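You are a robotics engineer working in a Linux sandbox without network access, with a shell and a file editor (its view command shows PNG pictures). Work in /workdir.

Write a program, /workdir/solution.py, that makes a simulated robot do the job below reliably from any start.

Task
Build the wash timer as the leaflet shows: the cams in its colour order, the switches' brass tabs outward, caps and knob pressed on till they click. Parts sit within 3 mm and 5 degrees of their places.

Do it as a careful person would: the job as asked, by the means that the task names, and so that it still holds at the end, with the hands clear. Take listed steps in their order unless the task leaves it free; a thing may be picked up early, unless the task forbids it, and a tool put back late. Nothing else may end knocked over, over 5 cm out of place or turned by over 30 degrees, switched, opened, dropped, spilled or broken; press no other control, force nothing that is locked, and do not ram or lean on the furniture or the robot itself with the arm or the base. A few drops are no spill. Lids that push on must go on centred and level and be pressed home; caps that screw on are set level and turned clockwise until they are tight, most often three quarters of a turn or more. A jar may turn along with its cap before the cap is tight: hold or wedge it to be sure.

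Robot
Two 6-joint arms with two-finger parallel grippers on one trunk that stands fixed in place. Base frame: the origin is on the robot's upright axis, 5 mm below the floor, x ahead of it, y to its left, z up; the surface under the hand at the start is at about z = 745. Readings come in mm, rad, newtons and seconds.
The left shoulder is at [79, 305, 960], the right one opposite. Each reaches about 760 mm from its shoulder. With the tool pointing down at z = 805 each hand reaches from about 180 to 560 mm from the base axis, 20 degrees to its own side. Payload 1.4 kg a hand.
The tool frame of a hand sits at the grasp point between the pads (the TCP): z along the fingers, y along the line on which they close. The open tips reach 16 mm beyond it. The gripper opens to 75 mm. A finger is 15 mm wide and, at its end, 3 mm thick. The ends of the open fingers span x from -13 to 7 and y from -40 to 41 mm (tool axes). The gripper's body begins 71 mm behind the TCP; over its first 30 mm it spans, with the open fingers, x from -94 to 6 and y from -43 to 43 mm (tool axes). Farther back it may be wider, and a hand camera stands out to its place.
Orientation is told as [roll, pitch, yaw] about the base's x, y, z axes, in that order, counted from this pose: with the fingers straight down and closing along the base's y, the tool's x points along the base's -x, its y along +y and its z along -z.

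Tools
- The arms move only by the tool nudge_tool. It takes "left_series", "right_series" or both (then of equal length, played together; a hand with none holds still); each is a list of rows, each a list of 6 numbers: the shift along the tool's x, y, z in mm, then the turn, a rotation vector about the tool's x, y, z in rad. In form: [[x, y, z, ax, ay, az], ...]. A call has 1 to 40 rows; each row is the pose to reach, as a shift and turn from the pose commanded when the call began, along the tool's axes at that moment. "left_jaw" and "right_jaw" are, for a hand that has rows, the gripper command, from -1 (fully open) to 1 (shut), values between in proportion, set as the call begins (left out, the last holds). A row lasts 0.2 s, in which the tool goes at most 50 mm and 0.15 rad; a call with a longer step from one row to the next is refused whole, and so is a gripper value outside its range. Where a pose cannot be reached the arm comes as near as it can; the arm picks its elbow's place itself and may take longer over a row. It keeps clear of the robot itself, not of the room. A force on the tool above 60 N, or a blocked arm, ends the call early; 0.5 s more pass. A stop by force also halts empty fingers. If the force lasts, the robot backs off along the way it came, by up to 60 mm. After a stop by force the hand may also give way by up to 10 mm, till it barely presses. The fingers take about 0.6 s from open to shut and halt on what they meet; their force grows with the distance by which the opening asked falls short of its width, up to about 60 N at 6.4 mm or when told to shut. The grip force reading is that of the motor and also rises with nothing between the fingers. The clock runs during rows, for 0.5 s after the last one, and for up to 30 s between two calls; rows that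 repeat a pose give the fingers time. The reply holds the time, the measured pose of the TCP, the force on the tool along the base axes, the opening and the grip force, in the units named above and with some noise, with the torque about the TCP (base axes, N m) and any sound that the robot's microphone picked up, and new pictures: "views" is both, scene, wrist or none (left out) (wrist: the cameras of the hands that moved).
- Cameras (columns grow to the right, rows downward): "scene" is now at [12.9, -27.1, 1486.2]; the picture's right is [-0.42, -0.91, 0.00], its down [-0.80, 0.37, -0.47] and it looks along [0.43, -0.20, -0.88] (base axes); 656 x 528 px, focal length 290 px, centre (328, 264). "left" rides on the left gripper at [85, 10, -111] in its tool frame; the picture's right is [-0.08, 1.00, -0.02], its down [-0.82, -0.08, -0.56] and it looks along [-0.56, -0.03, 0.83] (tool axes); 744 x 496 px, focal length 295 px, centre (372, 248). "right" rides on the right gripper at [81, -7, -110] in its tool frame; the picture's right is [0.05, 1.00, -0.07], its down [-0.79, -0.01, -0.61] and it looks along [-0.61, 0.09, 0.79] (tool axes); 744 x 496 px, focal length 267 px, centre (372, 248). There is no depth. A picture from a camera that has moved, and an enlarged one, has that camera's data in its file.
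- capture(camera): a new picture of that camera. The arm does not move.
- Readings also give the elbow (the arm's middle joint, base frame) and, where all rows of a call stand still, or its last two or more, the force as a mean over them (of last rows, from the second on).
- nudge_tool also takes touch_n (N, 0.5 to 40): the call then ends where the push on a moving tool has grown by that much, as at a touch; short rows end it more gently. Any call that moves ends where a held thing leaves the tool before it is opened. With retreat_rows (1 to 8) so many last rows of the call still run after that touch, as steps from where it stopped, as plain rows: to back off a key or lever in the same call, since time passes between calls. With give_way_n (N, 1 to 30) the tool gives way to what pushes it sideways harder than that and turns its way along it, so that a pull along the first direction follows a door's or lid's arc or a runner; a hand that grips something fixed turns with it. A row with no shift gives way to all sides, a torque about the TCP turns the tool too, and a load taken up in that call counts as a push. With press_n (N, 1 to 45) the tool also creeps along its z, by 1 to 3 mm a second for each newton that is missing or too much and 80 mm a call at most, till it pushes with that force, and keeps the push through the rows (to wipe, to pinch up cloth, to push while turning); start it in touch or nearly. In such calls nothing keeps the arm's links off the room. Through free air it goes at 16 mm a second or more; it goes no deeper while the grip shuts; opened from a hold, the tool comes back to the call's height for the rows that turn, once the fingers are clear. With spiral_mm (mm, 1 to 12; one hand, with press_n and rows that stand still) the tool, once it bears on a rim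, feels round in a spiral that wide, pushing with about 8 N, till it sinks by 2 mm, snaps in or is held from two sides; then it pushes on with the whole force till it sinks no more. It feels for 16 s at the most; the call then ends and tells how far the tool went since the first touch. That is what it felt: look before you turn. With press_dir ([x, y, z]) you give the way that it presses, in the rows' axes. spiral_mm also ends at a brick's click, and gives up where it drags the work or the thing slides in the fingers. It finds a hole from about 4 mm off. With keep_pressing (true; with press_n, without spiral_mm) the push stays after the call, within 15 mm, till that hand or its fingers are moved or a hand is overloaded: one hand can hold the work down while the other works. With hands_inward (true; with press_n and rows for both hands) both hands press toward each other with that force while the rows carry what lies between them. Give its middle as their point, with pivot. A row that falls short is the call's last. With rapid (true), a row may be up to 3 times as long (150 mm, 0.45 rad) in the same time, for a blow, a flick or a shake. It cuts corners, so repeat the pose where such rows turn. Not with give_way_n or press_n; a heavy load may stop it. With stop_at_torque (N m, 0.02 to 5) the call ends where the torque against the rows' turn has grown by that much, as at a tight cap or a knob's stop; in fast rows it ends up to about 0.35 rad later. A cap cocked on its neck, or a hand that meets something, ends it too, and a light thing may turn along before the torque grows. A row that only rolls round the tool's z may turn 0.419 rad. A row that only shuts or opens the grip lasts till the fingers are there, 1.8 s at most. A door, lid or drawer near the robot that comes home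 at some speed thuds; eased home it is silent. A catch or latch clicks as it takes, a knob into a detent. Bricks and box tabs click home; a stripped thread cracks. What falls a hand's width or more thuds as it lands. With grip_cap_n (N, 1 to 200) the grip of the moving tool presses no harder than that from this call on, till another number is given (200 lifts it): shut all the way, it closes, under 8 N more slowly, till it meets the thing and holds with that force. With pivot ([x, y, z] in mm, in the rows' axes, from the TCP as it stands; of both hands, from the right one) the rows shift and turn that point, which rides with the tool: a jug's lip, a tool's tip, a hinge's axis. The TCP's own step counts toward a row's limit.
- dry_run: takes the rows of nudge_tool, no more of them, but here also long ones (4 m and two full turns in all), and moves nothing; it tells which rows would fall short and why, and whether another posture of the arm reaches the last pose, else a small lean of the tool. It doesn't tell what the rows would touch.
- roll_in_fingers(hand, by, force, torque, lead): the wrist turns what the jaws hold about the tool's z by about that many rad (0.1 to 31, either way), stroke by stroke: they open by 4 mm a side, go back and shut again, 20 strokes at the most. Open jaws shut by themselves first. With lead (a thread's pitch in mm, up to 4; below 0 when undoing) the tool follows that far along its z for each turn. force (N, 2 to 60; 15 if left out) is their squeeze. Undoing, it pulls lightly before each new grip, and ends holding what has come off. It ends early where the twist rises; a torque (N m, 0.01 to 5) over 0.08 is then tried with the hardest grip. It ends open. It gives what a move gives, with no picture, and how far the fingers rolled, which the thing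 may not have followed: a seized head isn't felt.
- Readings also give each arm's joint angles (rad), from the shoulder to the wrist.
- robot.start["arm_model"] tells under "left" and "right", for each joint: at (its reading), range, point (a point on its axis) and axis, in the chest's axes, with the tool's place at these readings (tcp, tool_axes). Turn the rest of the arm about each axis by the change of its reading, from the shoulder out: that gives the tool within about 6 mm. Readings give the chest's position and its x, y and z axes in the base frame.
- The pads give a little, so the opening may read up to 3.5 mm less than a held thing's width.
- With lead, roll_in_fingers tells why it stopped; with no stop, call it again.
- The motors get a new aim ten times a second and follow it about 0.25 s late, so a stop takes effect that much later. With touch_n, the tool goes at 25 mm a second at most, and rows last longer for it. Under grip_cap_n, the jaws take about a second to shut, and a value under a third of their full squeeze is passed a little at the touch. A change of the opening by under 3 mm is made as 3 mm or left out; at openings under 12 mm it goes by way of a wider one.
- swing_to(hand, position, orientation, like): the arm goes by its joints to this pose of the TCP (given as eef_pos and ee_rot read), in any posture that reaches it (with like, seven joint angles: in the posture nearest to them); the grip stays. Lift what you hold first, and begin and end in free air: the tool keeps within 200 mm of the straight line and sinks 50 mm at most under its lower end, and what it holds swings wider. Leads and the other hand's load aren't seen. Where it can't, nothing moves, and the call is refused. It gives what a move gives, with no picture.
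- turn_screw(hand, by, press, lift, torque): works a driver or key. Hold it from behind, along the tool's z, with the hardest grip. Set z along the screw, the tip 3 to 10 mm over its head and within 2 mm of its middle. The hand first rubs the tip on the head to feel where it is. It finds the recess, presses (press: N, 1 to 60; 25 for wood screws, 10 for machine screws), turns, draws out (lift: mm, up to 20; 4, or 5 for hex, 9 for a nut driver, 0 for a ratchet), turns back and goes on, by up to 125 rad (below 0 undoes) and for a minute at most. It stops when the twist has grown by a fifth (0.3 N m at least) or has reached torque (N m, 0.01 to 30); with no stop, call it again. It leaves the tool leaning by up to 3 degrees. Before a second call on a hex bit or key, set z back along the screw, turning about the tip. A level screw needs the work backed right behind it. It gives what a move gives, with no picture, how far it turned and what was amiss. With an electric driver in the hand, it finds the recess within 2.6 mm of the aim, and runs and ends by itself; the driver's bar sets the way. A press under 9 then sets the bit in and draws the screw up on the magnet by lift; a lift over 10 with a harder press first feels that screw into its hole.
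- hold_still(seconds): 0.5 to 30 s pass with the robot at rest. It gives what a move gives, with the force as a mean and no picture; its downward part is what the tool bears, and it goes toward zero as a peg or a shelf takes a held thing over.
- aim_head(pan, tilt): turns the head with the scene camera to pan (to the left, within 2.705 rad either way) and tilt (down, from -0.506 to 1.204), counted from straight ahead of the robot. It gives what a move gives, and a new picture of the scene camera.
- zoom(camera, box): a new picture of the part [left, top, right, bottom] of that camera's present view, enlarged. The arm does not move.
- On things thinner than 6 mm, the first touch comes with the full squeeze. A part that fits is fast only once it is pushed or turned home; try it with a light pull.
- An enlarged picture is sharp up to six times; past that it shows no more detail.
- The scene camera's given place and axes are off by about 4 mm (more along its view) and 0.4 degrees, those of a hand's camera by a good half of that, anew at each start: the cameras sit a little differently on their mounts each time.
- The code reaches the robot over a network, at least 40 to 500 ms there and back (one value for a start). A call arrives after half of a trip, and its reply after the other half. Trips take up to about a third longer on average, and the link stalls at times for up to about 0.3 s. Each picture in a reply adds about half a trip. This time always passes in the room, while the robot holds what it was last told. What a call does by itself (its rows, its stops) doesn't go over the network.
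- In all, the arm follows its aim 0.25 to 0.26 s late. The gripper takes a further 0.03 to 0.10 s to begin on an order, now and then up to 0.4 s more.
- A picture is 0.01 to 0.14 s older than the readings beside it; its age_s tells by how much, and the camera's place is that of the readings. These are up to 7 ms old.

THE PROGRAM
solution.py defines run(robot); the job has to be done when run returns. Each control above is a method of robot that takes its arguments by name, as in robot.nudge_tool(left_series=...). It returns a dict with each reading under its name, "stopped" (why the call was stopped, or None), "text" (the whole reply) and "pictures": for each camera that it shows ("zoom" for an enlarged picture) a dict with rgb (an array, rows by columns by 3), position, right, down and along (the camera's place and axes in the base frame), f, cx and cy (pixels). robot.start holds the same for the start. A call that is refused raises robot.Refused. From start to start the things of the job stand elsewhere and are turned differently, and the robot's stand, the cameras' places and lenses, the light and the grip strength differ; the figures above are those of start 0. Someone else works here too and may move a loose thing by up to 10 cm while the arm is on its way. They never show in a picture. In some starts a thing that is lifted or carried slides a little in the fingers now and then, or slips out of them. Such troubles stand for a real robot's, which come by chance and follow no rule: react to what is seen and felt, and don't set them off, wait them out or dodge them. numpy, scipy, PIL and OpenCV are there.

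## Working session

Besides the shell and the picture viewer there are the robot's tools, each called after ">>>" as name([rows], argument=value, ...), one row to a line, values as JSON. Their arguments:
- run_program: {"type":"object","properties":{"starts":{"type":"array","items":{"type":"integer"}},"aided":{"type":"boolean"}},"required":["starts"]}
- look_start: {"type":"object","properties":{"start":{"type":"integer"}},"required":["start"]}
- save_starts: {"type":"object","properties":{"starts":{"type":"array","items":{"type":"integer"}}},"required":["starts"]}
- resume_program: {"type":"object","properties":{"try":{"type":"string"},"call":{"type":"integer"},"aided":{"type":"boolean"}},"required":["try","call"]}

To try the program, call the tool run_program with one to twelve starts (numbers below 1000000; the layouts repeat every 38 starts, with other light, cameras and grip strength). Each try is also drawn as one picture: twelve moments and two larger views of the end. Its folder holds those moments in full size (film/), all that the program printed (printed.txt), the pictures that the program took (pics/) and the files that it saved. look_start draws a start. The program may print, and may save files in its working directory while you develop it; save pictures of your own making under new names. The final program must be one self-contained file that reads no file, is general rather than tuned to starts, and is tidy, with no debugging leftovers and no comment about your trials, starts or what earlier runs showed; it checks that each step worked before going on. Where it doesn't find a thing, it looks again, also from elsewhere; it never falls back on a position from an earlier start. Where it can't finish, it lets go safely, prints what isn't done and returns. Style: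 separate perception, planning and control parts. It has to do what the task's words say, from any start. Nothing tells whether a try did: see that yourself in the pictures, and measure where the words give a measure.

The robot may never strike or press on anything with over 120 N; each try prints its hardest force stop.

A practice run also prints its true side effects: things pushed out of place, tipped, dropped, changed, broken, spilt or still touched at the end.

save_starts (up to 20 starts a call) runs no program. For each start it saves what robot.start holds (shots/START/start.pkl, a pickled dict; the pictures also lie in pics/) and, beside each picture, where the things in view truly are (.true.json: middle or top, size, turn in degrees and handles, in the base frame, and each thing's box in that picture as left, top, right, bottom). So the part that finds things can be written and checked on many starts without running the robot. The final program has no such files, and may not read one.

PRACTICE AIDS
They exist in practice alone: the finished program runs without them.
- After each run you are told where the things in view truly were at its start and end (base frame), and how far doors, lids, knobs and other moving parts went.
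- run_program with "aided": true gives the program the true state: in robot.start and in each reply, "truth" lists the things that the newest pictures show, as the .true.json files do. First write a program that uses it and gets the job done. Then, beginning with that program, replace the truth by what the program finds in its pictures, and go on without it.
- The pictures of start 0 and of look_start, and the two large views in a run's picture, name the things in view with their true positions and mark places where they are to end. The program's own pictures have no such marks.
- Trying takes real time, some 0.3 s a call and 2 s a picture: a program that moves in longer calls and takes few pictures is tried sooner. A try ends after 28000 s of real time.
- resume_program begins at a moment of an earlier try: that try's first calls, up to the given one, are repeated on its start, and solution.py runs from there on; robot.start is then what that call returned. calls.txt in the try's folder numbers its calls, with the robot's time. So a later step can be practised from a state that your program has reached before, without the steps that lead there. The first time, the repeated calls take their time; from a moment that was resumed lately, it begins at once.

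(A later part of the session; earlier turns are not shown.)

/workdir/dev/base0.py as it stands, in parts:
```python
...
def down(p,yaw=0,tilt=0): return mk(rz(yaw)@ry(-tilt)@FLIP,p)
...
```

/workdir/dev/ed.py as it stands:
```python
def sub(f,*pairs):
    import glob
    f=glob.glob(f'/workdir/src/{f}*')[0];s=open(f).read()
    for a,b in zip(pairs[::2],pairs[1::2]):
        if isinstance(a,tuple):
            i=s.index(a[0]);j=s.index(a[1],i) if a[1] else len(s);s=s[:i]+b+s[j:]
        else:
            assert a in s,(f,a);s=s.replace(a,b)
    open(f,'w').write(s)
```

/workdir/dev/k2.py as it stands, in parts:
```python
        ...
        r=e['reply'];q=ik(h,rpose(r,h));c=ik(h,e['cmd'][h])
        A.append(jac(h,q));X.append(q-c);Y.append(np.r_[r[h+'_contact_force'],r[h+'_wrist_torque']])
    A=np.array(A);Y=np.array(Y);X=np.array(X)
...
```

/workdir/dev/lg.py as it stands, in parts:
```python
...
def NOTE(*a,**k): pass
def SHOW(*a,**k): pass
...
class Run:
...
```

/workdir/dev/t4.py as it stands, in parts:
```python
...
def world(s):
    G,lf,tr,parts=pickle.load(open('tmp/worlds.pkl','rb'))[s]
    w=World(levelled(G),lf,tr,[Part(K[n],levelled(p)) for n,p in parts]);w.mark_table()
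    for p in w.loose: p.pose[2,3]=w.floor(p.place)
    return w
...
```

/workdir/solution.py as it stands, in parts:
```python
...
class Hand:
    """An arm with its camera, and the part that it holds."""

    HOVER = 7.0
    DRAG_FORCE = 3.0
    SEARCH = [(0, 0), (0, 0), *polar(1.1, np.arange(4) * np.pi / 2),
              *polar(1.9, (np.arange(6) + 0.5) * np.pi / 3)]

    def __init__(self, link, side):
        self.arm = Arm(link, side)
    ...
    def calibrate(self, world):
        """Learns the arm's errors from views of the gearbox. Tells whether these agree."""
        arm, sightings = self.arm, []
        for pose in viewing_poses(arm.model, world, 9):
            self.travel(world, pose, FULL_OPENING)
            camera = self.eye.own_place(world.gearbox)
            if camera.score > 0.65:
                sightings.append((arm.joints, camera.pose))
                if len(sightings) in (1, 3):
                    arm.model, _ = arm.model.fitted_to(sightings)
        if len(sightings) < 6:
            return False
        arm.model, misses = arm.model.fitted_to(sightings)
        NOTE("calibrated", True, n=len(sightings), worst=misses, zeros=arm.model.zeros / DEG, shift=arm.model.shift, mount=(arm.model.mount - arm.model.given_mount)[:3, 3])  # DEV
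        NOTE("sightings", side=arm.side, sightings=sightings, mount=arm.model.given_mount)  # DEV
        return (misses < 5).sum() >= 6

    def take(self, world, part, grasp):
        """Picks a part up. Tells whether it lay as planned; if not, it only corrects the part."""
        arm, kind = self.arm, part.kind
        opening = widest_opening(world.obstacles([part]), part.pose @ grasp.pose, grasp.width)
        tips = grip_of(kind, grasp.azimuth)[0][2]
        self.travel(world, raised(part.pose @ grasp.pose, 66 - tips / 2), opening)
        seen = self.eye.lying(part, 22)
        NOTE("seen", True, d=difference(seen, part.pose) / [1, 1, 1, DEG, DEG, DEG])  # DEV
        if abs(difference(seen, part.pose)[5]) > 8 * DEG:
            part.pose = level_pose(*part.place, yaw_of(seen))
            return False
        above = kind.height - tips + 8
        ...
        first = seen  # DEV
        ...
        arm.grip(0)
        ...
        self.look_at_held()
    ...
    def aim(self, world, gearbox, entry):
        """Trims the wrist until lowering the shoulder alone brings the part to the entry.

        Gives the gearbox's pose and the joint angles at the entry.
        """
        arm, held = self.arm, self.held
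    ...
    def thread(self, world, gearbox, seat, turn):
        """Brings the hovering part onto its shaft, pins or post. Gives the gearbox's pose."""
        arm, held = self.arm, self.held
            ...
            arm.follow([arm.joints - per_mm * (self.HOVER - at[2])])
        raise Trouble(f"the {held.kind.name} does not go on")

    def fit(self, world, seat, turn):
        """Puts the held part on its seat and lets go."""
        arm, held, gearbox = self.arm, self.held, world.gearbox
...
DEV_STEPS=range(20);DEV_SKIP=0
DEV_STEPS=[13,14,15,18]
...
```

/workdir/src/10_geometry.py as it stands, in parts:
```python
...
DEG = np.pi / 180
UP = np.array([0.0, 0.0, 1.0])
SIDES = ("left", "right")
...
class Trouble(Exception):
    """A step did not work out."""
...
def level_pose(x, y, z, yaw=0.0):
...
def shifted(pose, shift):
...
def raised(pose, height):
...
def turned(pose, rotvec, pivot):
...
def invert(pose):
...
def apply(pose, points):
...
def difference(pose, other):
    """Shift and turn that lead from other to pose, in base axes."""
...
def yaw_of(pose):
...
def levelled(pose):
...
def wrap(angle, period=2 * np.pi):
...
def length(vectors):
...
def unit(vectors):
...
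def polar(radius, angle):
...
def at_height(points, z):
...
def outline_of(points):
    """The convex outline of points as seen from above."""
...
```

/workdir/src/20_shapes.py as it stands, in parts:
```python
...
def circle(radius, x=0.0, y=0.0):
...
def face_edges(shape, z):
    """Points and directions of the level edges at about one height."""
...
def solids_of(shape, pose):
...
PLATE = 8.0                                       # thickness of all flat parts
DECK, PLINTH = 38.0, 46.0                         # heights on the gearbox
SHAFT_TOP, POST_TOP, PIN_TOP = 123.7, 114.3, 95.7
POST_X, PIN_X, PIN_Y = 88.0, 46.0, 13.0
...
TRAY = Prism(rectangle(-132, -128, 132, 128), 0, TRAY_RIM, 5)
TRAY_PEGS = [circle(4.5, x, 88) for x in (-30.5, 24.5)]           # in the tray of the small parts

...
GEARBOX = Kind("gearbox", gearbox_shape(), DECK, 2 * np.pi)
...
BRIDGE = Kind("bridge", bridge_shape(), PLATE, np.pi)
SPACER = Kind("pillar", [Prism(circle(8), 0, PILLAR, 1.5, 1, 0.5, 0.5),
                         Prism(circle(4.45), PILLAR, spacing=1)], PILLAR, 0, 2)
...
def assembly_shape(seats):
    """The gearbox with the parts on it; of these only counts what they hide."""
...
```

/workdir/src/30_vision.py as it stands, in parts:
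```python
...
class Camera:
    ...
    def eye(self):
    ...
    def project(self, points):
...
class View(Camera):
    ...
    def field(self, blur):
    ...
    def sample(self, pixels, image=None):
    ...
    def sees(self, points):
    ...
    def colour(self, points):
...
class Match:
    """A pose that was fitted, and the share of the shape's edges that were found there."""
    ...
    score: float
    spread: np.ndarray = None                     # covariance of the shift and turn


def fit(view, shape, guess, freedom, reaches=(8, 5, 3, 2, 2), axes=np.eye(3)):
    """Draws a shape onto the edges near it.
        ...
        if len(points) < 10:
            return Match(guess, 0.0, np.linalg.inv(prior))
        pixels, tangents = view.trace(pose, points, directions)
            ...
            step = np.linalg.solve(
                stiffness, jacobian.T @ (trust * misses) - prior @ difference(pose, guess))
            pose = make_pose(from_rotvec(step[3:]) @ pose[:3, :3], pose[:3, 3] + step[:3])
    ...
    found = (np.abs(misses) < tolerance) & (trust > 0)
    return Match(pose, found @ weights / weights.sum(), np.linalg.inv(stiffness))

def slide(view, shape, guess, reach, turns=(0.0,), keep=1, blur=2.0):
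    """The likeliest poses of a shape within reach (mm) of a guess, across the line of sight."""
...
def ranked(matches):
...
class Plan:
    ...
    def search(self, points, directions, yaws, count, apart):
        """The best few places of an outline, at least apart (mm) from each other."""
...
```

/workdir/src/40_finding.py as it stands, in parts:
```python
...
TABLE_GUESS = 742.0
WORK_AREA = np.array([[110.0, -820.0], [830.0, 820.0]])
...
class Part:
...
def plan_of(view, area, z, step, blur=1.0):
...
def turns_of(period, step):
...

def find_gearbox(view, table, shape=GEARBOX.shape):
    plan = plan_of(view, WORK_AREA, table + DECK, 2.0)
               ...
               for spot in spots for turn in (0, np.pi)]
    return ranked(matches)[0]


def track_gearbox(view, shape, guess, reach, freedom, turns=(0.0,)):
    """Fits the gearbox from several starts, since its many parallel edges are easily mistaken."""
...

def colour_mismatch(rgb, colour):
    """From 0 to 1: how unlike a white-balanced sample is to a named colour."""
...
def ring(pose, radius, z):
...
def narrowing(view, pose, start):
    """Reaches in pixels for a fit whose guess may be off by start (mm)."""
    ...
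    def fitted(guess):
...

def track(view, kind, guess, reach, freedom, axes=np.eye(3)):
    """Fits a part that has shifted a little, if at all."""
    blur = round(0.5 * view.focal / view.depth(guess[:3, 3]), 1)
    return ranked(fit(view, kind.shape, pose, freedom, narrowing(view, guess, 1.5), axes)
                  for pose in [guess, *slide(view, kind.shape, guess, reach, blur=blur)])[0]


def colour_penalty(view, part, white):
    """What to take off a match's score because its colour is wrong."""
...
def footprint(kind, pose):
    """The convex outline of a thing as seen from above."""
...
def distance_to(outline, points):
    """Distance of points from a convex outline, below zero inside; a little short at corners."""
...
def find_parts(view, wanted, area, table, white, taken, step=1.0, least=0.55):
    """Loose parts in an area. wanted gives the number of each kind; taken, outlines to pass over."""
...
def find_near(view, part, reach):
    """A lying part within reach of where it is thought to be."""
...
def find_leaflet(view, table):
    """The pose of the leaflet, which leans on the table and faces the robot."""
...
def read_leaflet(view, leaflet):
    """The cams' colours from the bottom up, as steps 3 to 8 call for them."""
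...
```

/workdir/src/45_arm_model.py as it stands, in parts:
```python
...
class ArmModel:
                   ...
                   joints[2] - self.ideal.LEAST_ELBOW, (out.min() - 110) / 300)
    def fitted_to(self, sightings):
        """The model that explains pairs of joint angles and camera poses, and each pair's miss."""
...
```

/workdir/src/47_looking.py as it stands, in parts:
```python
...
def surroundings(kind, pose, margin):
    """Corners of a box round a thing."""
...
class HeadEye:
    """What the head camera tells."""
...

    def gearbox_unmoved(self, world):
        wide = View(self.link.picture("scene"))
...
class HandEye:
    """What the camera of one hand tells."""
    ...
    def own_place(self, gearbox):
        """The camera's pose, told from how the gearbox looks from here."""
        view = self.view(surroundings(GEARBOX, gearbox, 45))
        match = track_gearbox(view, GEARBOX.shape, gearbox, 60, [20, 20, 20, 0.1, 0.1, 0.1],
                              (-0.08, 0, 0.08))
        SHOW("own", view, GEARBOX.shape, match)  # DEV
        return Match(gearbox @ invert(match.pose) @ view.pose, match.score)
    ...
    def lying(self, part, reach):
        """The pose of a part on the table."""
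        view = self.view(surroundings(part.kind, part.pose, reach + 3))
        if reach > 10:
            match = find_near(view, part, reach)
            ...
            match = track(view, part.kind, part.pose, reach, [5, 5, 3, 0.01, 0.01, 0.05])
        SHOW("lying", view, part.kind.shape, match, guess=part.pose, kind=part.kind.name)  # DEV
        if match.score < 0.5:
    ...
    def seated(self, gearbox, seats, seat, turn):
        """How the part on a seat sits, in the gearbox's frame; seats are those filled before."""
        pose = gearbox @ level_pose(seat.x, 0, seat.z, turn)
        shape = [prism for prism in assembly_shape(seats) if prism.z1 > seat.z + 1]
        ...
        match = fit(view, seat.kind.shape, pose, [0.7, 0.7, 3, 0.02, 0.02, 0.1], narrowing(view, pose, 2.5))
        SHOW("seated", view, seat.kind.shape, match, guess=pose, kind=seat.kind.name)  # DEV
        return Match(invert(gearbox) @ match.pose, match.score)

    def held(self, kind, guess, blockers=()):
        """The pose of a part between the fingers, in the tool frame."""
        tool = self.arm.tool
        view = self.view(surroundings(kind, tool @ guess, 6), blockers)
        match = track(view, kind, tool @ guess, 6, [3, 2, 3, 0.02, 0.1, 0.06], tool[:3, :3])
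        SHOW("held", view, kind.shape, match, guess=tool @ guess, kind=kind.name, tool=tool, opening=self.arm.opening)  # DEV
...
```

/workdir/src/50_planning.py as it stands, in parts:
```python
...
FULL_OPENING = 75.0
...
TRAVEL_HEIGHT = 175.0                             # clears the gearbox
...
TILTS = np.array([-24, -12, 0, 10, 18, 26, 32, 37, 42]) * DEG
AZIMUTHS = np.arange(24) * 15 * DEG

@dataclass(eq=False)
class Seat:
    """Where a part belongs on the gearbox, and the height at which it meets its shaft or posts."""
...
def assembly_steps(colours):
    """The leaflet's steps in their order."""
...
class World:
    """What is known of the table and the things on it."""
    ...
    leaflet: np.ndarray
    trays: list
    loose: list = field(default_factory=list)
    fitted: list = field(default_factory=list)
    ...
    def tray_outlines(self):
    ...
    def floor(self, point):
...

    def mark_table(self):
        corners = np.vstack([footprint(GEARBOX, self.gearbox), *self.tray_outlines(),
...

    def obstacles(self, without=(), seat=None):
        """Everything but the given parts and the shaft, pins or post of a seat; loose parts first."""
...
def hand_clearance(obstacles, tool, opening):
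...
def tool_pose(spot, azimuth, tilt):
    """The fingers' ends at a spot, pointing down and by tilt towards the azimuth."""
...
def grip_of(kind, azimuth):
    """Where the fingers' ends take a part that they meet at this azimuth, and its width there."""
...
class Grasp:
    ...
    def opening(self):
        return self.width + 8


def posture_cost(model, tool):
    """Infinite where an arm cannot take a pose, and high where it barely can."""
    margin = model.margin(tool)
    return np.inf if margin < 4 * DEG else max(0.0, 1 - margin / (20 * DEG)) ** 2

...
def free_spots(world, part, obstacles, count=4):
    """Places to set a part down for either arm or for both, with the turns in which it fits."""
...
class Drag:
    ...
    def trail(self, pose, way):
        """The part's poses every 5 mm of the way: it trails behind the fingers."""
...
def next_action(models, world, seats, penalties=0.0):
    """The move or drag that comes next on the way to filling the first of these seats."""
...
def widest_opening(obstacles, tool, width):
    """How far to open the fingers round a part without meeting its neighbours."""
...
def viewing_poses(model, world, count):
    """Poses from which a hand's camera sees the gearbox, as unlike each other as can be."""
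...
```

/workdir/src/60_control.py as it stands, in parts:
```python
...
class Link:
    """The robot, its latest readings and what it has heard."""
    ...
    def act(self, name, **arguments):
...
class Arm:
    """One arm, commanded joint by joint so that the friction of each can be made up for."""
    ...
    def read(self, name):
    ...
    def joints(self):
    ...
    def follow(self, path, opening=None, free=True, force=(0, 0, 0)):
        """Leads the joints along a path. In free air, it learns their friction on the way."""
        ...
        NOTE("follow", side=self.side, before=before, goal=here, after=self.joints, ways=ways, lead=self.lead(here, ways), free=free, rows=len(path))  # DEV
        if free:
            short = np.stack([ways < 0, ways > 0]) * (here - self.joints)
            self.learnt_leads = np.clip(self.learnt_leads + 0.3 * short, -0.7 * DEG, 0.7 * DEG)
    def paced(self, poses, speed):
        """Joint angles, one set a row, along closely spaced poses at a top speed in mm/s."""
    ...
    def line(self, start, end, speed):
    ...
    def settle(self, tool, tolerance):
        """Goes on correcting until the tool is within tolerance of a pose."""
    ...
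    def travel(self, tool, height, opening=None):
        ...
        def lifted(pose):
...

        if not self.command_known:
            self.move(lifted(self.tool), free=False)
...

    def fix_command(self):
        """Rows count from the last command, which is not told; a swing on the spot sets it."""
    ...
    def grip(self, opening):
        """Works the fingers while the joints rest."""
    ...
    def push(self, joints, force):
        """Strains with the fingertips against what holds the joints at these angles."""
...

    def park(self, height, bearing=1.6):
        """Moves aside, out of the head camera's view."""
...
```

View /workdir/tmp/m.png

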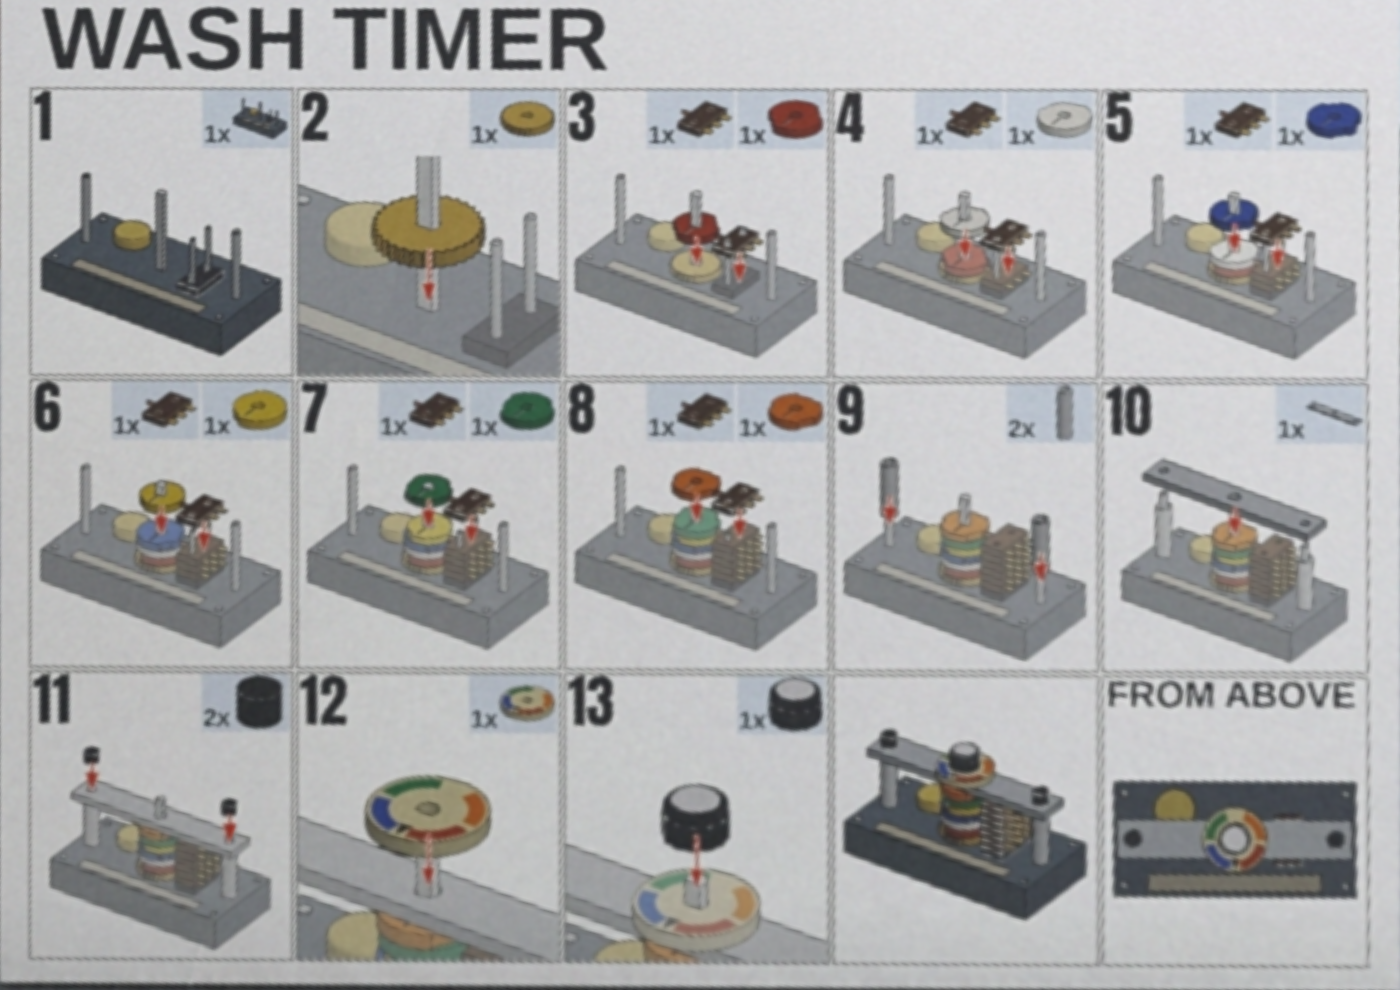

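```bash
cd /workdir && python3 - <<'EOF'
exec(open('dev/ed.py').read())
sub('40',('def track_gearbox','def colour_mismatch'),'',
('def track(view','def colour_penalty'),'''def track(view, shape, guess, reach, freedom, axes=np.eye(3), turns=(0.0,), depths=(0.0,)):
    """Fits a thing within reach of a guess; from several starts, as like edges are easily mistaken."""
    sight = unit(guess[:3, 3] - view.eye)
    blur = round(max(2, max(0.5, reach / 30) * view.focal / view.depth(guess[:3, 3])))
    starts = [guess] + [pose for depth in depths for pose in
                        slide(view, shape, shifted(guess, depth * sight), reach, turns, 3, blur)]
    best = ranked(fit(view, shape, start, freedom, narrowing(view, start, error), axes)
                  for start in starts for error in (1.5, 5))[0]
    for _ in range(2):
        again, slid = (fit(view, shape, start, freedom, (6, 4, 3, 2, 2, 2), axes, guess)
                       for start in (best.pose, *slide(view, shape, best.pose, 4)))
        best = max((best, again, slid), key=lambda match: match.score + 0.02 * (match is again))
    return best


''',
('def find_gearbox','def colour_mismatch'),'''def find_gearbox(view, table, shape, guesses=()):
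    plan = plan_of(view, WORK_AREA, table + DECK, 2.0)
    spots = plan.search(*face_edges(GEARBOX.shape, DECK), turns_of(np.pi * 2, 4 * DEG), 8, 40)
    guesses = [*guesses, *(spot.pose @ level_pose(0, 0, -DECK, turn)
                           for spot in spots for turn in (0, np.pi))]
    freedom = [15, 15, 15, 0.005, 0.005, 0.1]
    best = ranked(fit(view, shape, guess, freedom, (8, 6, 4, 3, 2, 2)) for guess in guesses)[0]
    return track(view, shape, best.pose, 20, freedom)


''',
'''    return ranked(matches)[0]


def find_trays''','''    return ranked(matches)[0].pose


def find_trays''')
sub('30','''axes=np.eye(3)):
    """Draws a shape onto the edges near it.

    freedom tells how far it may be expected to shift along and turn about the given axes.
    """''','''axes=np.eye(3), expected=None):
    """Draws a shape onto the edges near it.

    freedom tells how far it may shift along and turn about the given axes, from the pose in which
    it is expected, or else from the guess.
    """
    expected = guess if expected is None else expected''','prior @ difference(pose, guess)','prior @ difference(pose, expected)',
'''    spread: np.ndarray = None                     # covariance of the shift and turn
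''','','Match(guess, 0.0, np.linalg.inv(prior))','Match(guess, 0.0)',', np.linalg.inv(stiffness))',')')
sub('47',('        match = track_gearbox(view, GEARBOX','        SHOW("own"'),'''        match = track(view, GEARBOX.shape, gearbox, 60, [30, 30, 30, 0.1, 0.1, 0.1],
                      turns=(-0.08, 0, 0.08))
''','track_gearbox(','track(',
('        if reach > 10:','        SHOW("lying"'),'''        guess = find_near(view, part, reach) if reach > 10 else part.pose
        match = track(view, part.kind.shape, guess, 8, [5, 5, 5, 0.01, 0.01, 0.05], depths=(-8, 0, 8))
''',
('        pose = gearbox @ level_pose(seat.x, 0, seat.z, turn)','        SHOW("seated"'),'''        poses = [gearbox @ level_pose(seat.x, 0, z, turn) for z in np.arange(seat.z, seat.entry + 4, 3)]
        shape = [prism for prism in assembly_shape(seats) if prism.z1 > seat.z + 1]
        for guesses in (poses[:1], poses):
            corners = np.vstack([surroundings(seat.kind, pose, 8) for pose in guesses])
            view = self.view(corners, solids_of(shape, gearbox))
            match = ranked(fit(view, seat.kind.shape, pose, [0.7, 0.7, 3, 0.02, 0.02, 0.1],
                               narrowing(view, pose, error)) for pose in guesses for error in (1, 3))[0]
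            if match.score > 0.7:
                break
''','guess=pose, kind=seat','guess=poses[0], kind=seat',
'match = track(view, kind, tool @ guess, 6,','match = track(view, kind.shape, tool @ guess, 6,',
'''    def held(self, kind, guess, blockers=()):''','''    def is_free(self, held, spot):
        """Whether nothing lies where the held part is to be set down."""
        outline = footprint(held.kind, spot)
        grid = np.stack(np.meshgrid(*map(np.arange, outline.min(0) - 4, outline.max(0) + 4)), -1)
        points = at_height(grid[distance_to(outline, grid) < 2], spot[2, 3] + 4)
        view = self.view(points, solids_of(held.kind.shape, self.arm.tool @ held.pose), 2)
        seen = np.all([view.sees(points + shift) for shift in at_height(circle(9)[::8], 0)], 0)
        edges = length(view.sample(view.project(points), view.field(0))) > 0.8
        SHOW("free", view, held.kind.shape, Match(spot, (edges & seen).sum()), kind=held.kind.name, seen=seen.mean())  # DEV
        return (edges & seen).sum() < 9999

    def held(self, kind, guess):''','self.view(surroundings(kind, tool @ guess, 6), blockers)','self.view(surroundings(kind, tool @ guess, 6))',
'''    def gearbox_unmoved''','''    def turn(self, pan):
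        """Turns the head by this much from where it looked at the start."""
        start = self.link.robot.start["head pan, tilt"]
        if abs(self.link.reading["head pan, tilt"][0] - start[0] - pan) > 0.05:
            self.link.act("aim_head", pan=start[0] + pan, tilt=start[1])

    def gearbox_unmoved''')
sub('60','''        if free:
            short =''','''        if free and np.abs(here - self.joints).max() > 4 * DEG:
            raise Trouble(f"something holds the {self.side} arm up")
        if free:
            short =''',
('        if not self.command_known:','    def fix_command'),'''        if self.tool[2, 3] < height - 10:
            self.move(lifted(self.tool), speed=150, free=self.command_known)
        if not self.command_known:
            self.fix_command()
        start, end = (self.model.joints(lifted(pose)) for pose in (self.tool, tool))
        across = [lifted(self.model.tool(joints)) for joints in np.linspace(start, end, 30)]
        self.follow(self.paced([self.tool, *across], 220) + self.line(lifted(tool), tool, 130), opening)

''',('    def park',None),'''    def park(self, height, bearing):
        """Moves aside, out of the head camera's view."""
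        bearing = -self.ideal.sign * bearing
        spot = self.ideal.shoulder + [*polar(260, bearing), 10]
        self.travel(tool_pose(spot, bearing, 0), height)
''')
EOF
cat > src/70_skills.py <<'EOF'


# ==================================================================================================
# CONTROL: what a hand does with the parts
# ==================================================================================================

@dataclass
class Held:
    part: Part
    grasp: Grasp
    pose: np.ndarray                              # of the part, in the tool frame

    @property
    def kind(self):
        return self.part.kind


class Hand:
    """An arm with its camera, and the part that it holds."""

    HOVER = 7.0
    DRAG_FORCE = 3.5
    PRESS_FORCES = (6, 12, 19, 26, 32, 38, 43, 48)
    SEARCH = [(0, 0), (0, 0), *polar(1.1, np.arange(4) * np.pi / 2),
              *polar(1.9, (np.arange(6) + 0.5) * np.pi / 3)]

    def __init__(self, link, side):
        self.arm = Arm(link, side)
        self.eye = HandEye(self.arm)
        self.held = None

    def travel(self, world, tool, opening=None):
        hang = 34 if self.held and self.held.kind is SPACER else 0
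        self.arm.travel(tool, world.table + TRAVEL_HEIGHT + hang, opening)

    def calibrate(self, world):
        """Learns the arm's errors from views of the gearbox. Tells whether these agree."""
        arm, sightings = self.arm, []
        for pose in viewing_poses(arm.model, world, 10):
            self.travel(world, pose, FULL_OPENING)
            camera = self.eye.own_place(world.gearbox)
            if camera.score > 0.65:
                sightings.append((arm.joints, camera.pose))
                if len(sightings) in (1, 3):
                    arm.model, _ = arm.model.fitted_to(sightings)
        if len(sightings) < 6:
            return False
        arm.model, misses = arm.model.fitted_to(sightings)
        NOTE("calibrated", True, worst=misses, zeros=arm.model.zeros / DEG, shift=arm.model.shift, mount=(arm.model.mount - arm.model.given_mount)[:3, 3])  # DEV
        NOTE("sightings", side=arm.side, sightings=sightings, mount=arm.model.given_mount)  # DEV
        return (misses < 5).sum() >= 6

    def take(self, world, part, grasp):
        """Picks a part up. Tells whether it lay as planned; if not, it only corrects the part."""
        arm, kind = self.arm, part.kind
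        opening = widest_opening(world.obstacles([part]), part.pose @ grasp.pose, grasp.width)
        tips = grip_of(kind, grasp.azimuth)[0][2]
        self.travel(world, raised(part.pose @ grasp.pose, 66 - tips / 2), opening)
        seen = self.eye.lying(part, 22)
        NOTE("seen", True, d=difference(seen, part.pose) / [1, 1, 1, DEG, DEG, DEG])  # DEV
        if not kind.period:
            seen = turned(seen, UP * (yaw_of(part.pose) - yaw_of(seen)), seen[:3, 3])
        if abs(difference(seen, part.pose)[5]) > 8 * DEG:
            part.pose = level_pose(*part.place, yaw_of(seen))
            return False
        above = kind.height - tips + 8
        arm.move(raised(seen @ grasp.pose, 60 - tips / 2), raised(seen @ grasp.pose, above))
        first = seen  # DEV
        seen = self.eye.lying(Part(kind, seen), 6)
        NOTE("seen2", True, d=difference(seen, first) / [1, 1, 1, DEG, DEG, DEG], miss=difference(raised(seen @ grasp.pose, above), arm.tool) / [1, 1, 1, DEG, DEG, DEG])  # DEV
        arm.settle(raised(seen @ grasp.pose, above - 2), 3.0)
        arm.move(raised(seen @ grasp.pose, 0 if tips else -2.5), speed=20, free=False)
        NOTE("down", True, miss=difference(seen @ grasp.pose, arm.tool) / [1, 1, 1, DEG, DEG, DEG])  # DEV
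        self.shut_on(part, grasp, seen)
        arm.move(raised(arm.tool, 25))
        self.look_at_held()
        NOTE("taken", True, w=arm.opening, d=difference(self.held.pose, invert(grasp.pose)) / [1, 1, 1, DEG, DEG, DEG])  # DEV
        return True

    def shut_on(self, part, grasp, pose):
        self.arm.grip(0)
        if not grasp.width - 8 < self.arm.opening < grasp.width + 2:
            self.arm.grip(self.arm.opening + 8)
            raise Trouble(f"the fingers missed the {part.kind.name}")
        pose = invert(self.arm.tool) @ pose
        self.held = Held(part, grasp, shifted(pose, [0, -pose[1, 3], 0]))

    def drag(self, world, drag):
        """Pulls a part along with the shut fingers pressed on it, and sees where it has got to."""
        arm, part = self.arm, drag.part
        self.travel(world, raised(drag.tool(part.pose), 55), 0)
        seen = self.eye.lying(part, 22)
        if abs(difference(seen, part.pose)[5]) > 8 * DEG:
            part.pose = level_pose(*part.place, yaw_of(seen))
            return
        arm.move(raised(drag.tool(seen), 50), raised(drag.tool(seen), 16))
        seen = self.eye.lying(Part(part.kind, seen), 6)
        arm.settle(raised(drag.tool(seen), 6), 2.0)
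        arm.move(raised(drag.tool(seen), -4), speed=20, free=False)
        start, force = arm.tool, -self.DRAG_FORCE * UP
        arm.push(arm.joints, force)
        NOTE("pressed", True, miss=difference(arm.tool, drag.tool(seen)) / [1, 1, 1, DEG, DEG, DEG])  # DEV
        arm.follow(arm.line(start, shifted(start, drag.way), 30), free=False,
                   force=force + 0.4 * self.DRAG_FORCE * unit(drag.way))
        arm.push(arm.joints, np.zeros(3))
        expected = drag.trail(seen, difference(arm.tool, start)[:3] * [1, 1, 0])[-1]
        arm.move(raised(arm.tool, 55))
        pose = self.eye.lying(Part(part.kind, expected), 35)
        NOTE("trail", True, way=drag.way, d=difference(pose, expected) / [1, 1, 1, DEG, DEG, DEG])  # DEV
        part.pose = level_pose(*part.place + difference(pose, seen)[:3] * [1, 1, 0], yaw_of(pose))

    def check_grip(self):
        if self.held and self.arm.opening < self.held.grasp.width - 8:
            name, self.held = self.held.kind.name, None
            raise Trouble(f"the {name} has slipped out")

    def look_at_held(self):
        self.check_grip()
        self.held.pose = self.eye.held(self.held.kind, self.held.pose)

    def let_go(self, rise):
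        self.arm.grip(self.held.grasp.opening)
        self.held = None
        self.arm.move(raised(self.arm.tool, rise), speed=40, free=False)

    def set_down(self, world, spot):
        """Sets the held part down at a spot, unless something lies there."""
        arm, held = self.arm, self.held
        self.travel(world, raised(spot, 62) @ invert(held.pose))
        self.look_at_held()
        if not self.eye.is_free(held, spot):
            world.reserved.append(footprint(held.kind, spot))
            raise Trouble("something lies where a part was to be set down")
        arm.move(raised(spot, 20) @ invert(held.pose))
        arm.move(raised(spot, -7) @ invert(held.pose), speed=25, free=False)
        pose = arm.tool @ held.pose
        NOTE("set", True, d=difference(pose, spot) / [1, 1, 1, DEG, DEG, DEG])  # DEV
        held.part.pose = level_pose(*pose[:2, 3], spot[2, 3], yaw_of(pose))
        self.let_go(30)

    def aim(self, world, gearbox, entry):
        """Trims the wrist until lowering the shoulder alone brings the part to the entry.

        Gives the gearbox's pose and the shoulder's angle at the entry.
        """
        arm, held = self.arm, self.held
        lever = POST_X / 2 if held.kind is BRIDGE else PIN_Y if held.kind.period else 0
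        for tolerance in (0.6, 0.6, 0.7, 0.8, 0.9, 1.0, np.inf):
            self.check_grip()
            gearbox = self.eye.gearbox(gearbox, world.fitted, held, 4)
            miss = difference(gearbox @ entry, arm.tool @ held.pose)
            jacobian = arm.model.jacobian(arm.joints, held.pose[:3, 3])[[0, 1, 2, 5]]
            step = np.zeros(6)
            step[[1, 3, 4, 5]] = np.linalg.solve(jacobian[:, [1, 3, 4, 5]], miss[[0, 1, 2, 5]])
            trim = step * [0, 0, 0, 1, 1, 1]
            NOTE("aim", True, miss=miss / [1, 1, 1, DEG, DEG, DEG], left=jacobian @ trim / [1, 1, 1, DEG], trim=trim[3:] / DEG)  # DEV
            if length(jacobian @ trim * [1, 1, 0, lever]) < tolerance:
                break
            arm.follow([arm.joints + trim])
        return gearbox, arm.joints[1] + step[1]

    def thread(self, world, gearbox, seat, turn):
        """Brings the hovering part onto its shaft, pins or post. Gives the gearbox's pose."""
        arm, held = self.arm, self.held

        def nod(angle):
            step = (angle - arm.joints[1]) * np.eye(6)[1]
            arm.follow(np.linspace(arm.joints, arm.joints + step, 5)[1:], free=False)

        def offset():
            return (invert(gearbox) @ arm.tool @ held.pose)[:3, 3] - [seat.x, 0, seat.entry]

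        for x, y in self.SEARCH:
            gearbox, touch = self.aim(world, gearbox, level_pose(seat.x + x, y, seat.entry, turn))
            per_mm = -1 / arm.model.jacobian(arm.joints, held.pose[:3, 3])[2, 1]
            for depth in (6, 10):
                if offset()[2] > -3.5:
                    nod(touch + per_mm * depth)
                    NOTE("tap", True, depth=depth, at=offset())  # DEV
            self.look_at_held()
            gearbox = self.eye.gearbox(gearbox, world.fitted, held, 4)
            NOTE("tapped", True, kind=held.kind.name, at=difference(invert(gearbox) @ arm.tool @ held.pose, level_pose(seat.x, 0, seat.entry, turn)) / [1, 1, 1, DEG, DEG, DEG], az=(invert(gearbox) @ arm.tool)[:2, 0])  # DEV
            if offset()[2] < -2 and length(offset()[:2]) < 2.5:
                return gearbox
            nod(arm.joints[1] - per_mm * (self.HOVER - offset()[2]))
        raise Trouble(f"the {held.kind.name} does not go on")

    def put_on(self, world, seat, turn):
        """Puts the held part on its seat and lets go."""
        held, gearbox, clicks = self.held, world.gearbox, self.arm.link.clicks

        def tool_at(height):
            return gearbox @ level_pose(seat.x, 0, height, turn) @ invert(held.pose)

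        self.travel(world, tool_at(SHAFT_TOP + 32))
        self.look_at_held()
        gearbox = self.eye.gearbox(gearbox, world.fitted, held, 15)
        NOTE("gearbox", True, d=difference(gearbox, world.gearbox) / [1, 1, 1, DEG, DEG, DEG])  # DEV
        world.gearbox = level_pose(*gearbox[:2, 3], world.table, yaw_of(gearbox))
        self.arm.move(tool_at(SHAFT_TOP + 24), tool_at(seat.entry + self.HOVER), speed=35)
        gearbox = self.thread(world, gearbox, seat, turn)
        self.lower(gearbox, seat, turn, clicks)

    def lower(self, gearbox, seat, turn, clicks):
        """Takes the threaded part down to its seat, and lets go."""
        arm, held = self.arm, self.held
        height = (invert(gearbox) @ arm.tool @ held.pose)[2, 3]
        start, end = (gearbox @ level_pose(seat.x, 0, z, turn) @ invert(held.pose)
                      for z in (height, seat.z - 1))
        if seat.clicks:
            self.press(raised(arm.tool, -2), clicks)
        else:
            arm.follow(arm.line(start, end, 25), free=False)
        NOTE("lowered", True, at=difference(invert(gearbox) @ arm.tool @ held.pose, level_pose(seat.x, 0, seat.z, turn)) / [1, 1, 1, DEG, DEG, DEG])  # DEV
        self.let_go(max(30, SHAFT_TOP - 10 - seat.z))

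    def press(self, tool, clicks):
        """Presses down from a pose, ever harder, until more than so many clicks have been heard."""
        arm = self.arm
        for force in self.PRESS_FORCES:
            heard = arm.link.clicks > clicks
            arm.push(arm.model.joints(tool), -UP * force)
            NOTE("press", True, f=force, at=difference(arm.tool, tool) / [1, 1, 1, DEG, DEG, DEG], F=np.array(arm.read("contact_force")))  # DEV
            if heard or arm.link.clicks > clicks and force > 20:
                break
        arm.push(arm.model.joints(tool), np.zeros(3))

    def inspect(self, world, seat, move):
        """Looks at a seat from above it. Gives the gearbox's pose and the part's, if it is on."""
        tool = world.gearbox @ level_pose(seat.x, 0, SHAFT_TOP + 40, move.turn) @ move.grasp.pose
        for first_look in (True, False):
            if not first_look or length(difference(tool, self.arm.tool)[:2]) > 20:
                self.travel(world, tool)
            try:
                gearbox = self.eye.gearbox(world.gearbox, world.fitted + [seat], None, 10)
            except Trouble:
                continue
            match = self.eye.seated(gearbox, world.fitted, seat, move.turn)
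            NOTE("seated", True, kind=seat.kind.name, score=match.score, at=difference(match.pose, level_pose(seat.x, 0, seat.z, move.turn)) / [1, 1, 1, DEG, DEG, DEG])  # DEV
            if match.score > 0.6 and match.pose[2, 3] > seat.z - PLATE / 2:
                return gearbox, match.pose
        raise Trouble(f"the {seat.kind.name} is not to be seen on its seat")

    def make_sure(self, world, seat, move, clicks):
        """Checks that a part is home, square and, if it should, has clicked; else sets it right."""
        arm = self.arm
        for _ in range(4):
            gearbox, pose = self.inspect(world, seat, move)
            home = pose[2, 3] < seat.z + 2.5
            askew = seat.kind.period and abs(wrap(yaw_of(pose) - move.turn)) > 3.5 * DEG
            if arm.link.clicks > clicks if seat.clicks else home and not askew:
                return
            tool = gearbox @ level_pose(*pose[:3, 3], move.turn) @ move.grasp.pose
            if seat.clicks:
                top = apply(gearbox @ pose, [0, 0, seat.kind.height])
                tool = tool_pose(top, yaw_of(gearbox) + move.turn + move.grasp.azimuth, move.grasp.tilt)
                self.travel(world, raised(tool, 20), 0)
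                arm.settle(raised(tool, 5), 1.5)
                arm.move(raised(tool, -4), speed=20, free=False)
                self.press(raised(arm.tool, -1), clicks)
                arm.move(raised(arm.tool, 30), free=False)
                arm.grip(move.grasp.opening)
            else:
                arm.settle(raised(tool, seat.kind.height + 4), 2.0)
                arm.move(raised(tool, 1), speed=20, free=False)
                self.shut_on(move.part, move.grasp, gearbox @ pose)
                self.look_at_held()
                self.lower(gearbox, seat, move.turn, clicks)
        raise Trouble(f"the {seat.kind.name} does not go home")
EOF
cat > src/80_job.py <<'EOF'


# ==================================================================================================
# THE JOB
# ==================================================================================================

class Job:
    OUTLOOKS = [(1.6, 0.0), (2.1, -0.3), (2.1, 0.3)]      # bearing of the parked arms, head's turn

    def __init__(self, robot):
        self.link = Link(robot)
        self.head = HeadEye(self.link)
        self.hands = {side: Hand(self.link, side) for side in SIDES}
        self.parked = dict.fromkeys(SIDES)                # each arm's bearing, while it is parked
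        self.world, self.steps = None, []

    @property
    def models(self):
        return [hand.arm.model for hand in self.hands.values()]

    @property
    def seats_left(self):
        return self.steps[len(self.world.fitted):]

    def park(self, sides=SIDES, bearing=OUTLOOKS[0][0]):
        table = self.world.table if self.world else TABLE_GUESS + 40
        for side in sides:
            if self.parked[side] != bearing:
                self.hands[side].arm.park(table + TRAVEL_HEIGHT, bearing)
                self.parked[side] = bearing

    def call_on(self, side):
        """The hand that is to work next, with the other one out of its way."""
        self.park([other for other in SIDES if other != side and not self.parked[other]])
        self.parked[side] = None
        return self.hands[side]

    def read_table(self, view, gearbox):
        """Sets the world up from the first view that shows the gearbox and the leaflet."""
        leaflet = find_leaflet(view, gearbox[2, 3])
        colours = read_leaflet(view, leaflet.pose)
        NOTE("leaflet", True, score=leaflet.score, colours=colours)  # DEV
        if leaflet.score > 0.5 and colours:
            self.steps = assembly_steps(colours)
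            self.steps = [seat for k, seat in enumerate(self.steps) if k in DEV_STEPS] + [seat for k, seat in enumerate(self.steps) if k not in DEV_STEPS]  # DEV
            self.world = World(levelled(gearbox), leaflet.pose)

    def survey(self):
        """Finds all things anew with the head camera; what is missing, from other outlooks."""
        found, gearbox_seen = [], False
        for bearing, pan in self.OUTLOOKS:
            self.park(SIDES, bearing)
            self.head.turn(pan)
            view, world = self.head.view(), self.world
            if world:
                gearbox = find_gearbox(view, world.table, assembly_shape(world.fitted), [world.gearbox])
            else:
                gearbox = find_gearbox(view, TABLE_GUESS, GEARBOX.shape)
            if gearbox.score > 0.55 and not world:
                self.read_table(view, gearbox.pose)
            if gearbox.score <= 0.55 or not self.world:
                continue
            gearbox_seen = True
            missing = Counter(seat.kind for seat in self.seats_left) - Counter(part.kind for part in found)
            found += self.world.take_in(view, gearbox.pose, missing, found)
            NOTE("survey", True, g=gearbox.score, n=len(found), of=len(self.seats_left), low=sorted((round(part.score, 2), part.kind.name) for part in found)[:2])  # DEV
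            if len(found) == len(self.seats_left):
                break
        self.head.turn(0)
        if not gearbox_seen:
            raise Trouble("the gearbox or the leaflet is not to be seen")
        self.world.set_loose(found)

    def calibrate(self, side):
        for _ in range(4):
            try:
                agreed = self.call_on(side).calibrate(self.world)
            except Trouble:
                agreed = False
            self.park()
            if not self.head.gearbox_unmoved(self.world):
                self.survey()
            elif agreed:
                return
        raise Trouble(f"the {side} hand cannot tell where it is")

    def free_hands(self):
        """Sets down what a hand still holds."""
        for hand in self.hands.values():
            for _ in range(5):
                try:
                    hand.check_grip()
                    if hand.held:
                        hand.set_down(self.world, resting_place(self.models, self.world, hand.held))
                except Trouble as trouble:
                    NOTE("trouble", True, what="(freeing) " + str(trouble))  # DEV
                    continue

    def place(self, seat):
        """Gets a part onto a seat, in as many moves as that takes."""
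        world, penalties = self.world, np.zeros((len(SIDES), len(TILTS), len(AZIMUTHS)))
        fitting, clicks, troubles = None, self.link.clicks, []
        for _ in range(24):
            action = None
            try:
                wanted = sum(other.kind is seat.kind for other in self.seats_left)
                if fitting and sum(part.kind is seat.kind for part in world.loose) < wanted:
                    move, fitting = fitting, None
                    return self.call_on(move.side).make_sure(world, seat, move, clicks)
                action = next_action(self.models, world, self.seats_left, penalties)
                hand = self.call_on(action.side)
                NOTE("move", True, kind=action.part.kind.name, side=action.side, cost=action.cost, **(dict(drag=action.handle) if isinstance(action, Drag) else dict(tilt=action.grasp.tilt / DEG, stop=action.stopover is not None)))  # DEV
                if isinstance(action, Drag):
                    hand.drag(world, action)
                elif not hand.take(world, action.part, action.grasp):
                    continue
                elif action.stopover is not None:
                    hand.set_down(world, action.stopover)
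                else:
                    fitting = action
                    hand.put_on(world, seat, action.turn)
                    world.loose.remove(action.part)
            except Trouble as trouble:
                NOTE("trouble", True, what=str(trouble))  # DEV
                troubles.append(trouble)
                if len(troubles) > 6:
                    raise
                if isinstance(action, Move):
                    penalties += action.grasp.likeness()
                self.free_hands()
                self.survey()
        raise Trouble(f"no way was found for the {seat.kind.name}")

    def build(self):
        self.survey()
        for side in SIDES:
            self.calibrate(side)
        for seat in self.steps:
            if len(self.world.fitted) >= len(DEV_STEPS): break  # DEV
            self.place(seat)
            self.world.fitted.append(seat)


def run(robot):
    job = Job(robot)
    try:
        job.build()
        print("The wash timer is built.")
    except Trouble as trouble:
        left = [seat.kind.name for seat in job.seats_left] if job.world else ["all parts"]
        print(f"Stopped: {trouble}. Not fitted: {', '.join(left)}.")
    try:
        job.free_hands()
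        job.park()
    except Trouble as trouble:
        print(f"The hands could not be drawn back: {trouble}.")
EOF
python3 - <<'EOF'
exec(open('/workdir/dev/ed.py').read())
sub('50','    trays: list\n','    trays: list = field(default_factory=list)\n',
('    def mark_table','    def obstacles'),'''    def take_in(self, view, gearbox, missing, found):
        """Notes where gearbox and trays are in a view. Gives those of the missing parts it shows."""
        self.gearbox = level_pose(*gearbox[:2, 3], self.table, yaw_of(gearbox))
        trays = find_trays(view, self.table, yaw_of(self.leaflet) + np.pi / 2)
        if len(trays) >= len(self.trays) + bool(found):
            self.trays = trays
        taken = [footprint(GEARBOX, gearbox), *(footprint(part.kind, part.pose) for part in found)]
        return find_parts(view, missing, WORK_AREA, self.table, view.colour(ring(gearbox, 125, 0)), taken)

    def set_loose(self, parts):
        self.loose, self.reserved = parts, []
        for part in parts:
            part.pose = level_pose(*part.place[:2], self.floor(part.place), yaw_of(part.pose))
        if self.known_table is None:
            self.known_table = outline_of(np.vstack([
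                footprint(GEARBOX, self.gearbox), *self.tray_outlines(),
                *(footprint(part.kind, part.pose) for part in parts)]))

''','''        return self.width + 8
''','''        return self.width + 8

    def likeness(self):
        """By side, tilt and azimuth: how like this one each grasp is, from 0 to 1."""
        apart = np.hypot(2 * (TILTS[:, None] - self.tilt), wrap(AZIMUTHS - self.azimuth))
        return np.array([(side == self.side) * np.exp(-(apart / 0.5) ** 2) for side in SIDES])
''','''@dataclass
class Move:''','''def resting_place(models, world, held):
    """A free place at which a hand can set down what it holds."""
    obstacles, grasp = world.obstacles([held.part]), held.grasp
    poses = [spot @ level_pose(0, 0, 0, turn)
             for spot, fits in free_spots(world, held.part, obstacles) for turn in AZIMUTHS[fits]]

    def cost(pose):
        tool = pose @ invert(held.pose)
        return (posture_cost(models[SIDES.index(grasp.side)], tool)
                + max(0, 4 - hand_clearance(obstacles, raised(tool, 3), grasp.opening)))

    return min([*poses, held.part.pose], key=cost)


@dataclass
class Move:''')
s=open('/workdir/dev/t4.py').read().replace("w=World(levelled(G),lf,tr,[Part(K[n],levelled(p)) for n,p in parts]);w.mark_table()","w=World(levelled(G),lf,tr);w.set_loose([Part(K[n],levelled(p)) for n,p in parts])");open('/workdir/dev/t4.py','w').write(s)
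EOF
cat > dev/t9.py <<'EOF'
# re-run the hand-eye fits on logged pictures
exec(open('dev/lg.py').read())
for r in sys.argv[1:]:
  R=Run(r);o=[];T=0
  for n,e in R.shows.items():
    if e['what'] in('lying','held'):
        v=R.view(n);k=K[e['kind']];t=time.time()
        if e['what']=='lying':
            g=find_near(v,Part(k,e['guess']),30) if R.shows.get(n-1,{}).get('what')!='lying' else e['guess'];m=track(v,k.shape,g,8,[5,5,5,.01,.01,.05],depths=(-8,0,8))
        else: m=track(v,k.shape,e['guess'],6,[3,2,3,.02,.1,.06],e['tool'][:3,:3])
        T=max(T,time.time()-t);d=difference(m.pose,e['pose'])/[1,1,1,DEG,DEG,DEG]
        if abs(d[:5]).max()>1 or m.score<.75: print(r,n,e['what'],k.name,'%.2f %.2f'%(e['score'],m.score),d)
  print('max time',T)
EOF
python3 dev/t9.py 012:11 012:14 011:13 010:12
```

```text
012:11 65 lying cap 0.63 1.00 [ 5.22  0.11 -5.27 -0.37  0.47  1.01]
012:11 73 lying bridge 0.52 0.90 [ 8.12 10.71 -9.79 -0.53  1.16 -0.37]
012:11 74 lying bridge 0.42 0.89 [ 5.54  5.66 -3.55 -0.66  0.23 -0.6 ]
012:11 88 lying bridge 0.54 0.91 [ 8.2  10.36 -9.67 -0.48  0.99 -0.35]
012:11 89 lying bridge 0.54 0.91 [11.16  3.98 -6.93 -0.37  0.56 -0.46]
012:11 90 lying bridge 0.00 0.35 [ 0.97  0.61  4.02  0.07 -0.03 -2.79]
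012:11 106 held bridge 0.83 0.86 [-0.86 -1.31  0.71 -0.58 -0.1  -0.1 ]
012:11 109 lying bridge 0.08 0.14 [ 0.19 -3.18  3.77 -0.    0.03  1.09]
012:11 125 held bridge 0.75 0.78 [ 0.04  1.    0.62 -0.49 -0.06  0.03]
max time 0.3555331230163574
012:14 87 lying switch 0.98 1.00 [-0.58 -0.63  1.24 -0.5   0.44 -0.08]
012:14 90 held switch 0.98 1.00 [ 0.44 -0.84  0.93 -1.02 -0.71 -0.1 ]
max time 0.3394303321838379
011:13 120 lying knob 0.94 0.95 [ 1.79  0.12 -2.62 -0.18 -0.13 -1.55]
011:13 121 lying knob 0.83 0.93 [ 1.99  0.13 -2.17  0.02 -0.07 -0.89]
011:13 122 held knob 0.77 0.91 [ 1.98  0.15 -1.78 -0.04  0.05 -0.87]
011:13 123 held knob 0.79 0.85 [ 0.95 -1.75 -1.8   0.04  0.03 -0.66]
011:13 131 held knob 0.77 0.89 [ 1.   -1.8  -1.83 -0.01  0.01 -0.69]
011:13 137 held knob 0.78 0.86 [ 0.87 -1.73 -1.79 -0.02  0.04 -0.48]
max time 0.3248007297515869
010:12 52 held switch 0.99 0.99 [-0.84 -1.14  1.36 -0.38  0.55  0.08]
010:12 53 lying switch 0.93 0.96 [ 0.45  0.58  1.18 -0.48  0.45  0.  ]
010:12 85 lying switch 0.93 0.98 [ 0.5   0.66  1.27 -0.44  0.39  0.03]
010:12 107 lying white cam 0.21 0.22 [-6.77  6.24 12.74  0.   -0.02 -0.1 ]
010:12 139 lying switch 0.92 0.98 [-0.43  0.81  1.32 -0.37 -0.33  0.05]
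max time 0.33606886863708496
```

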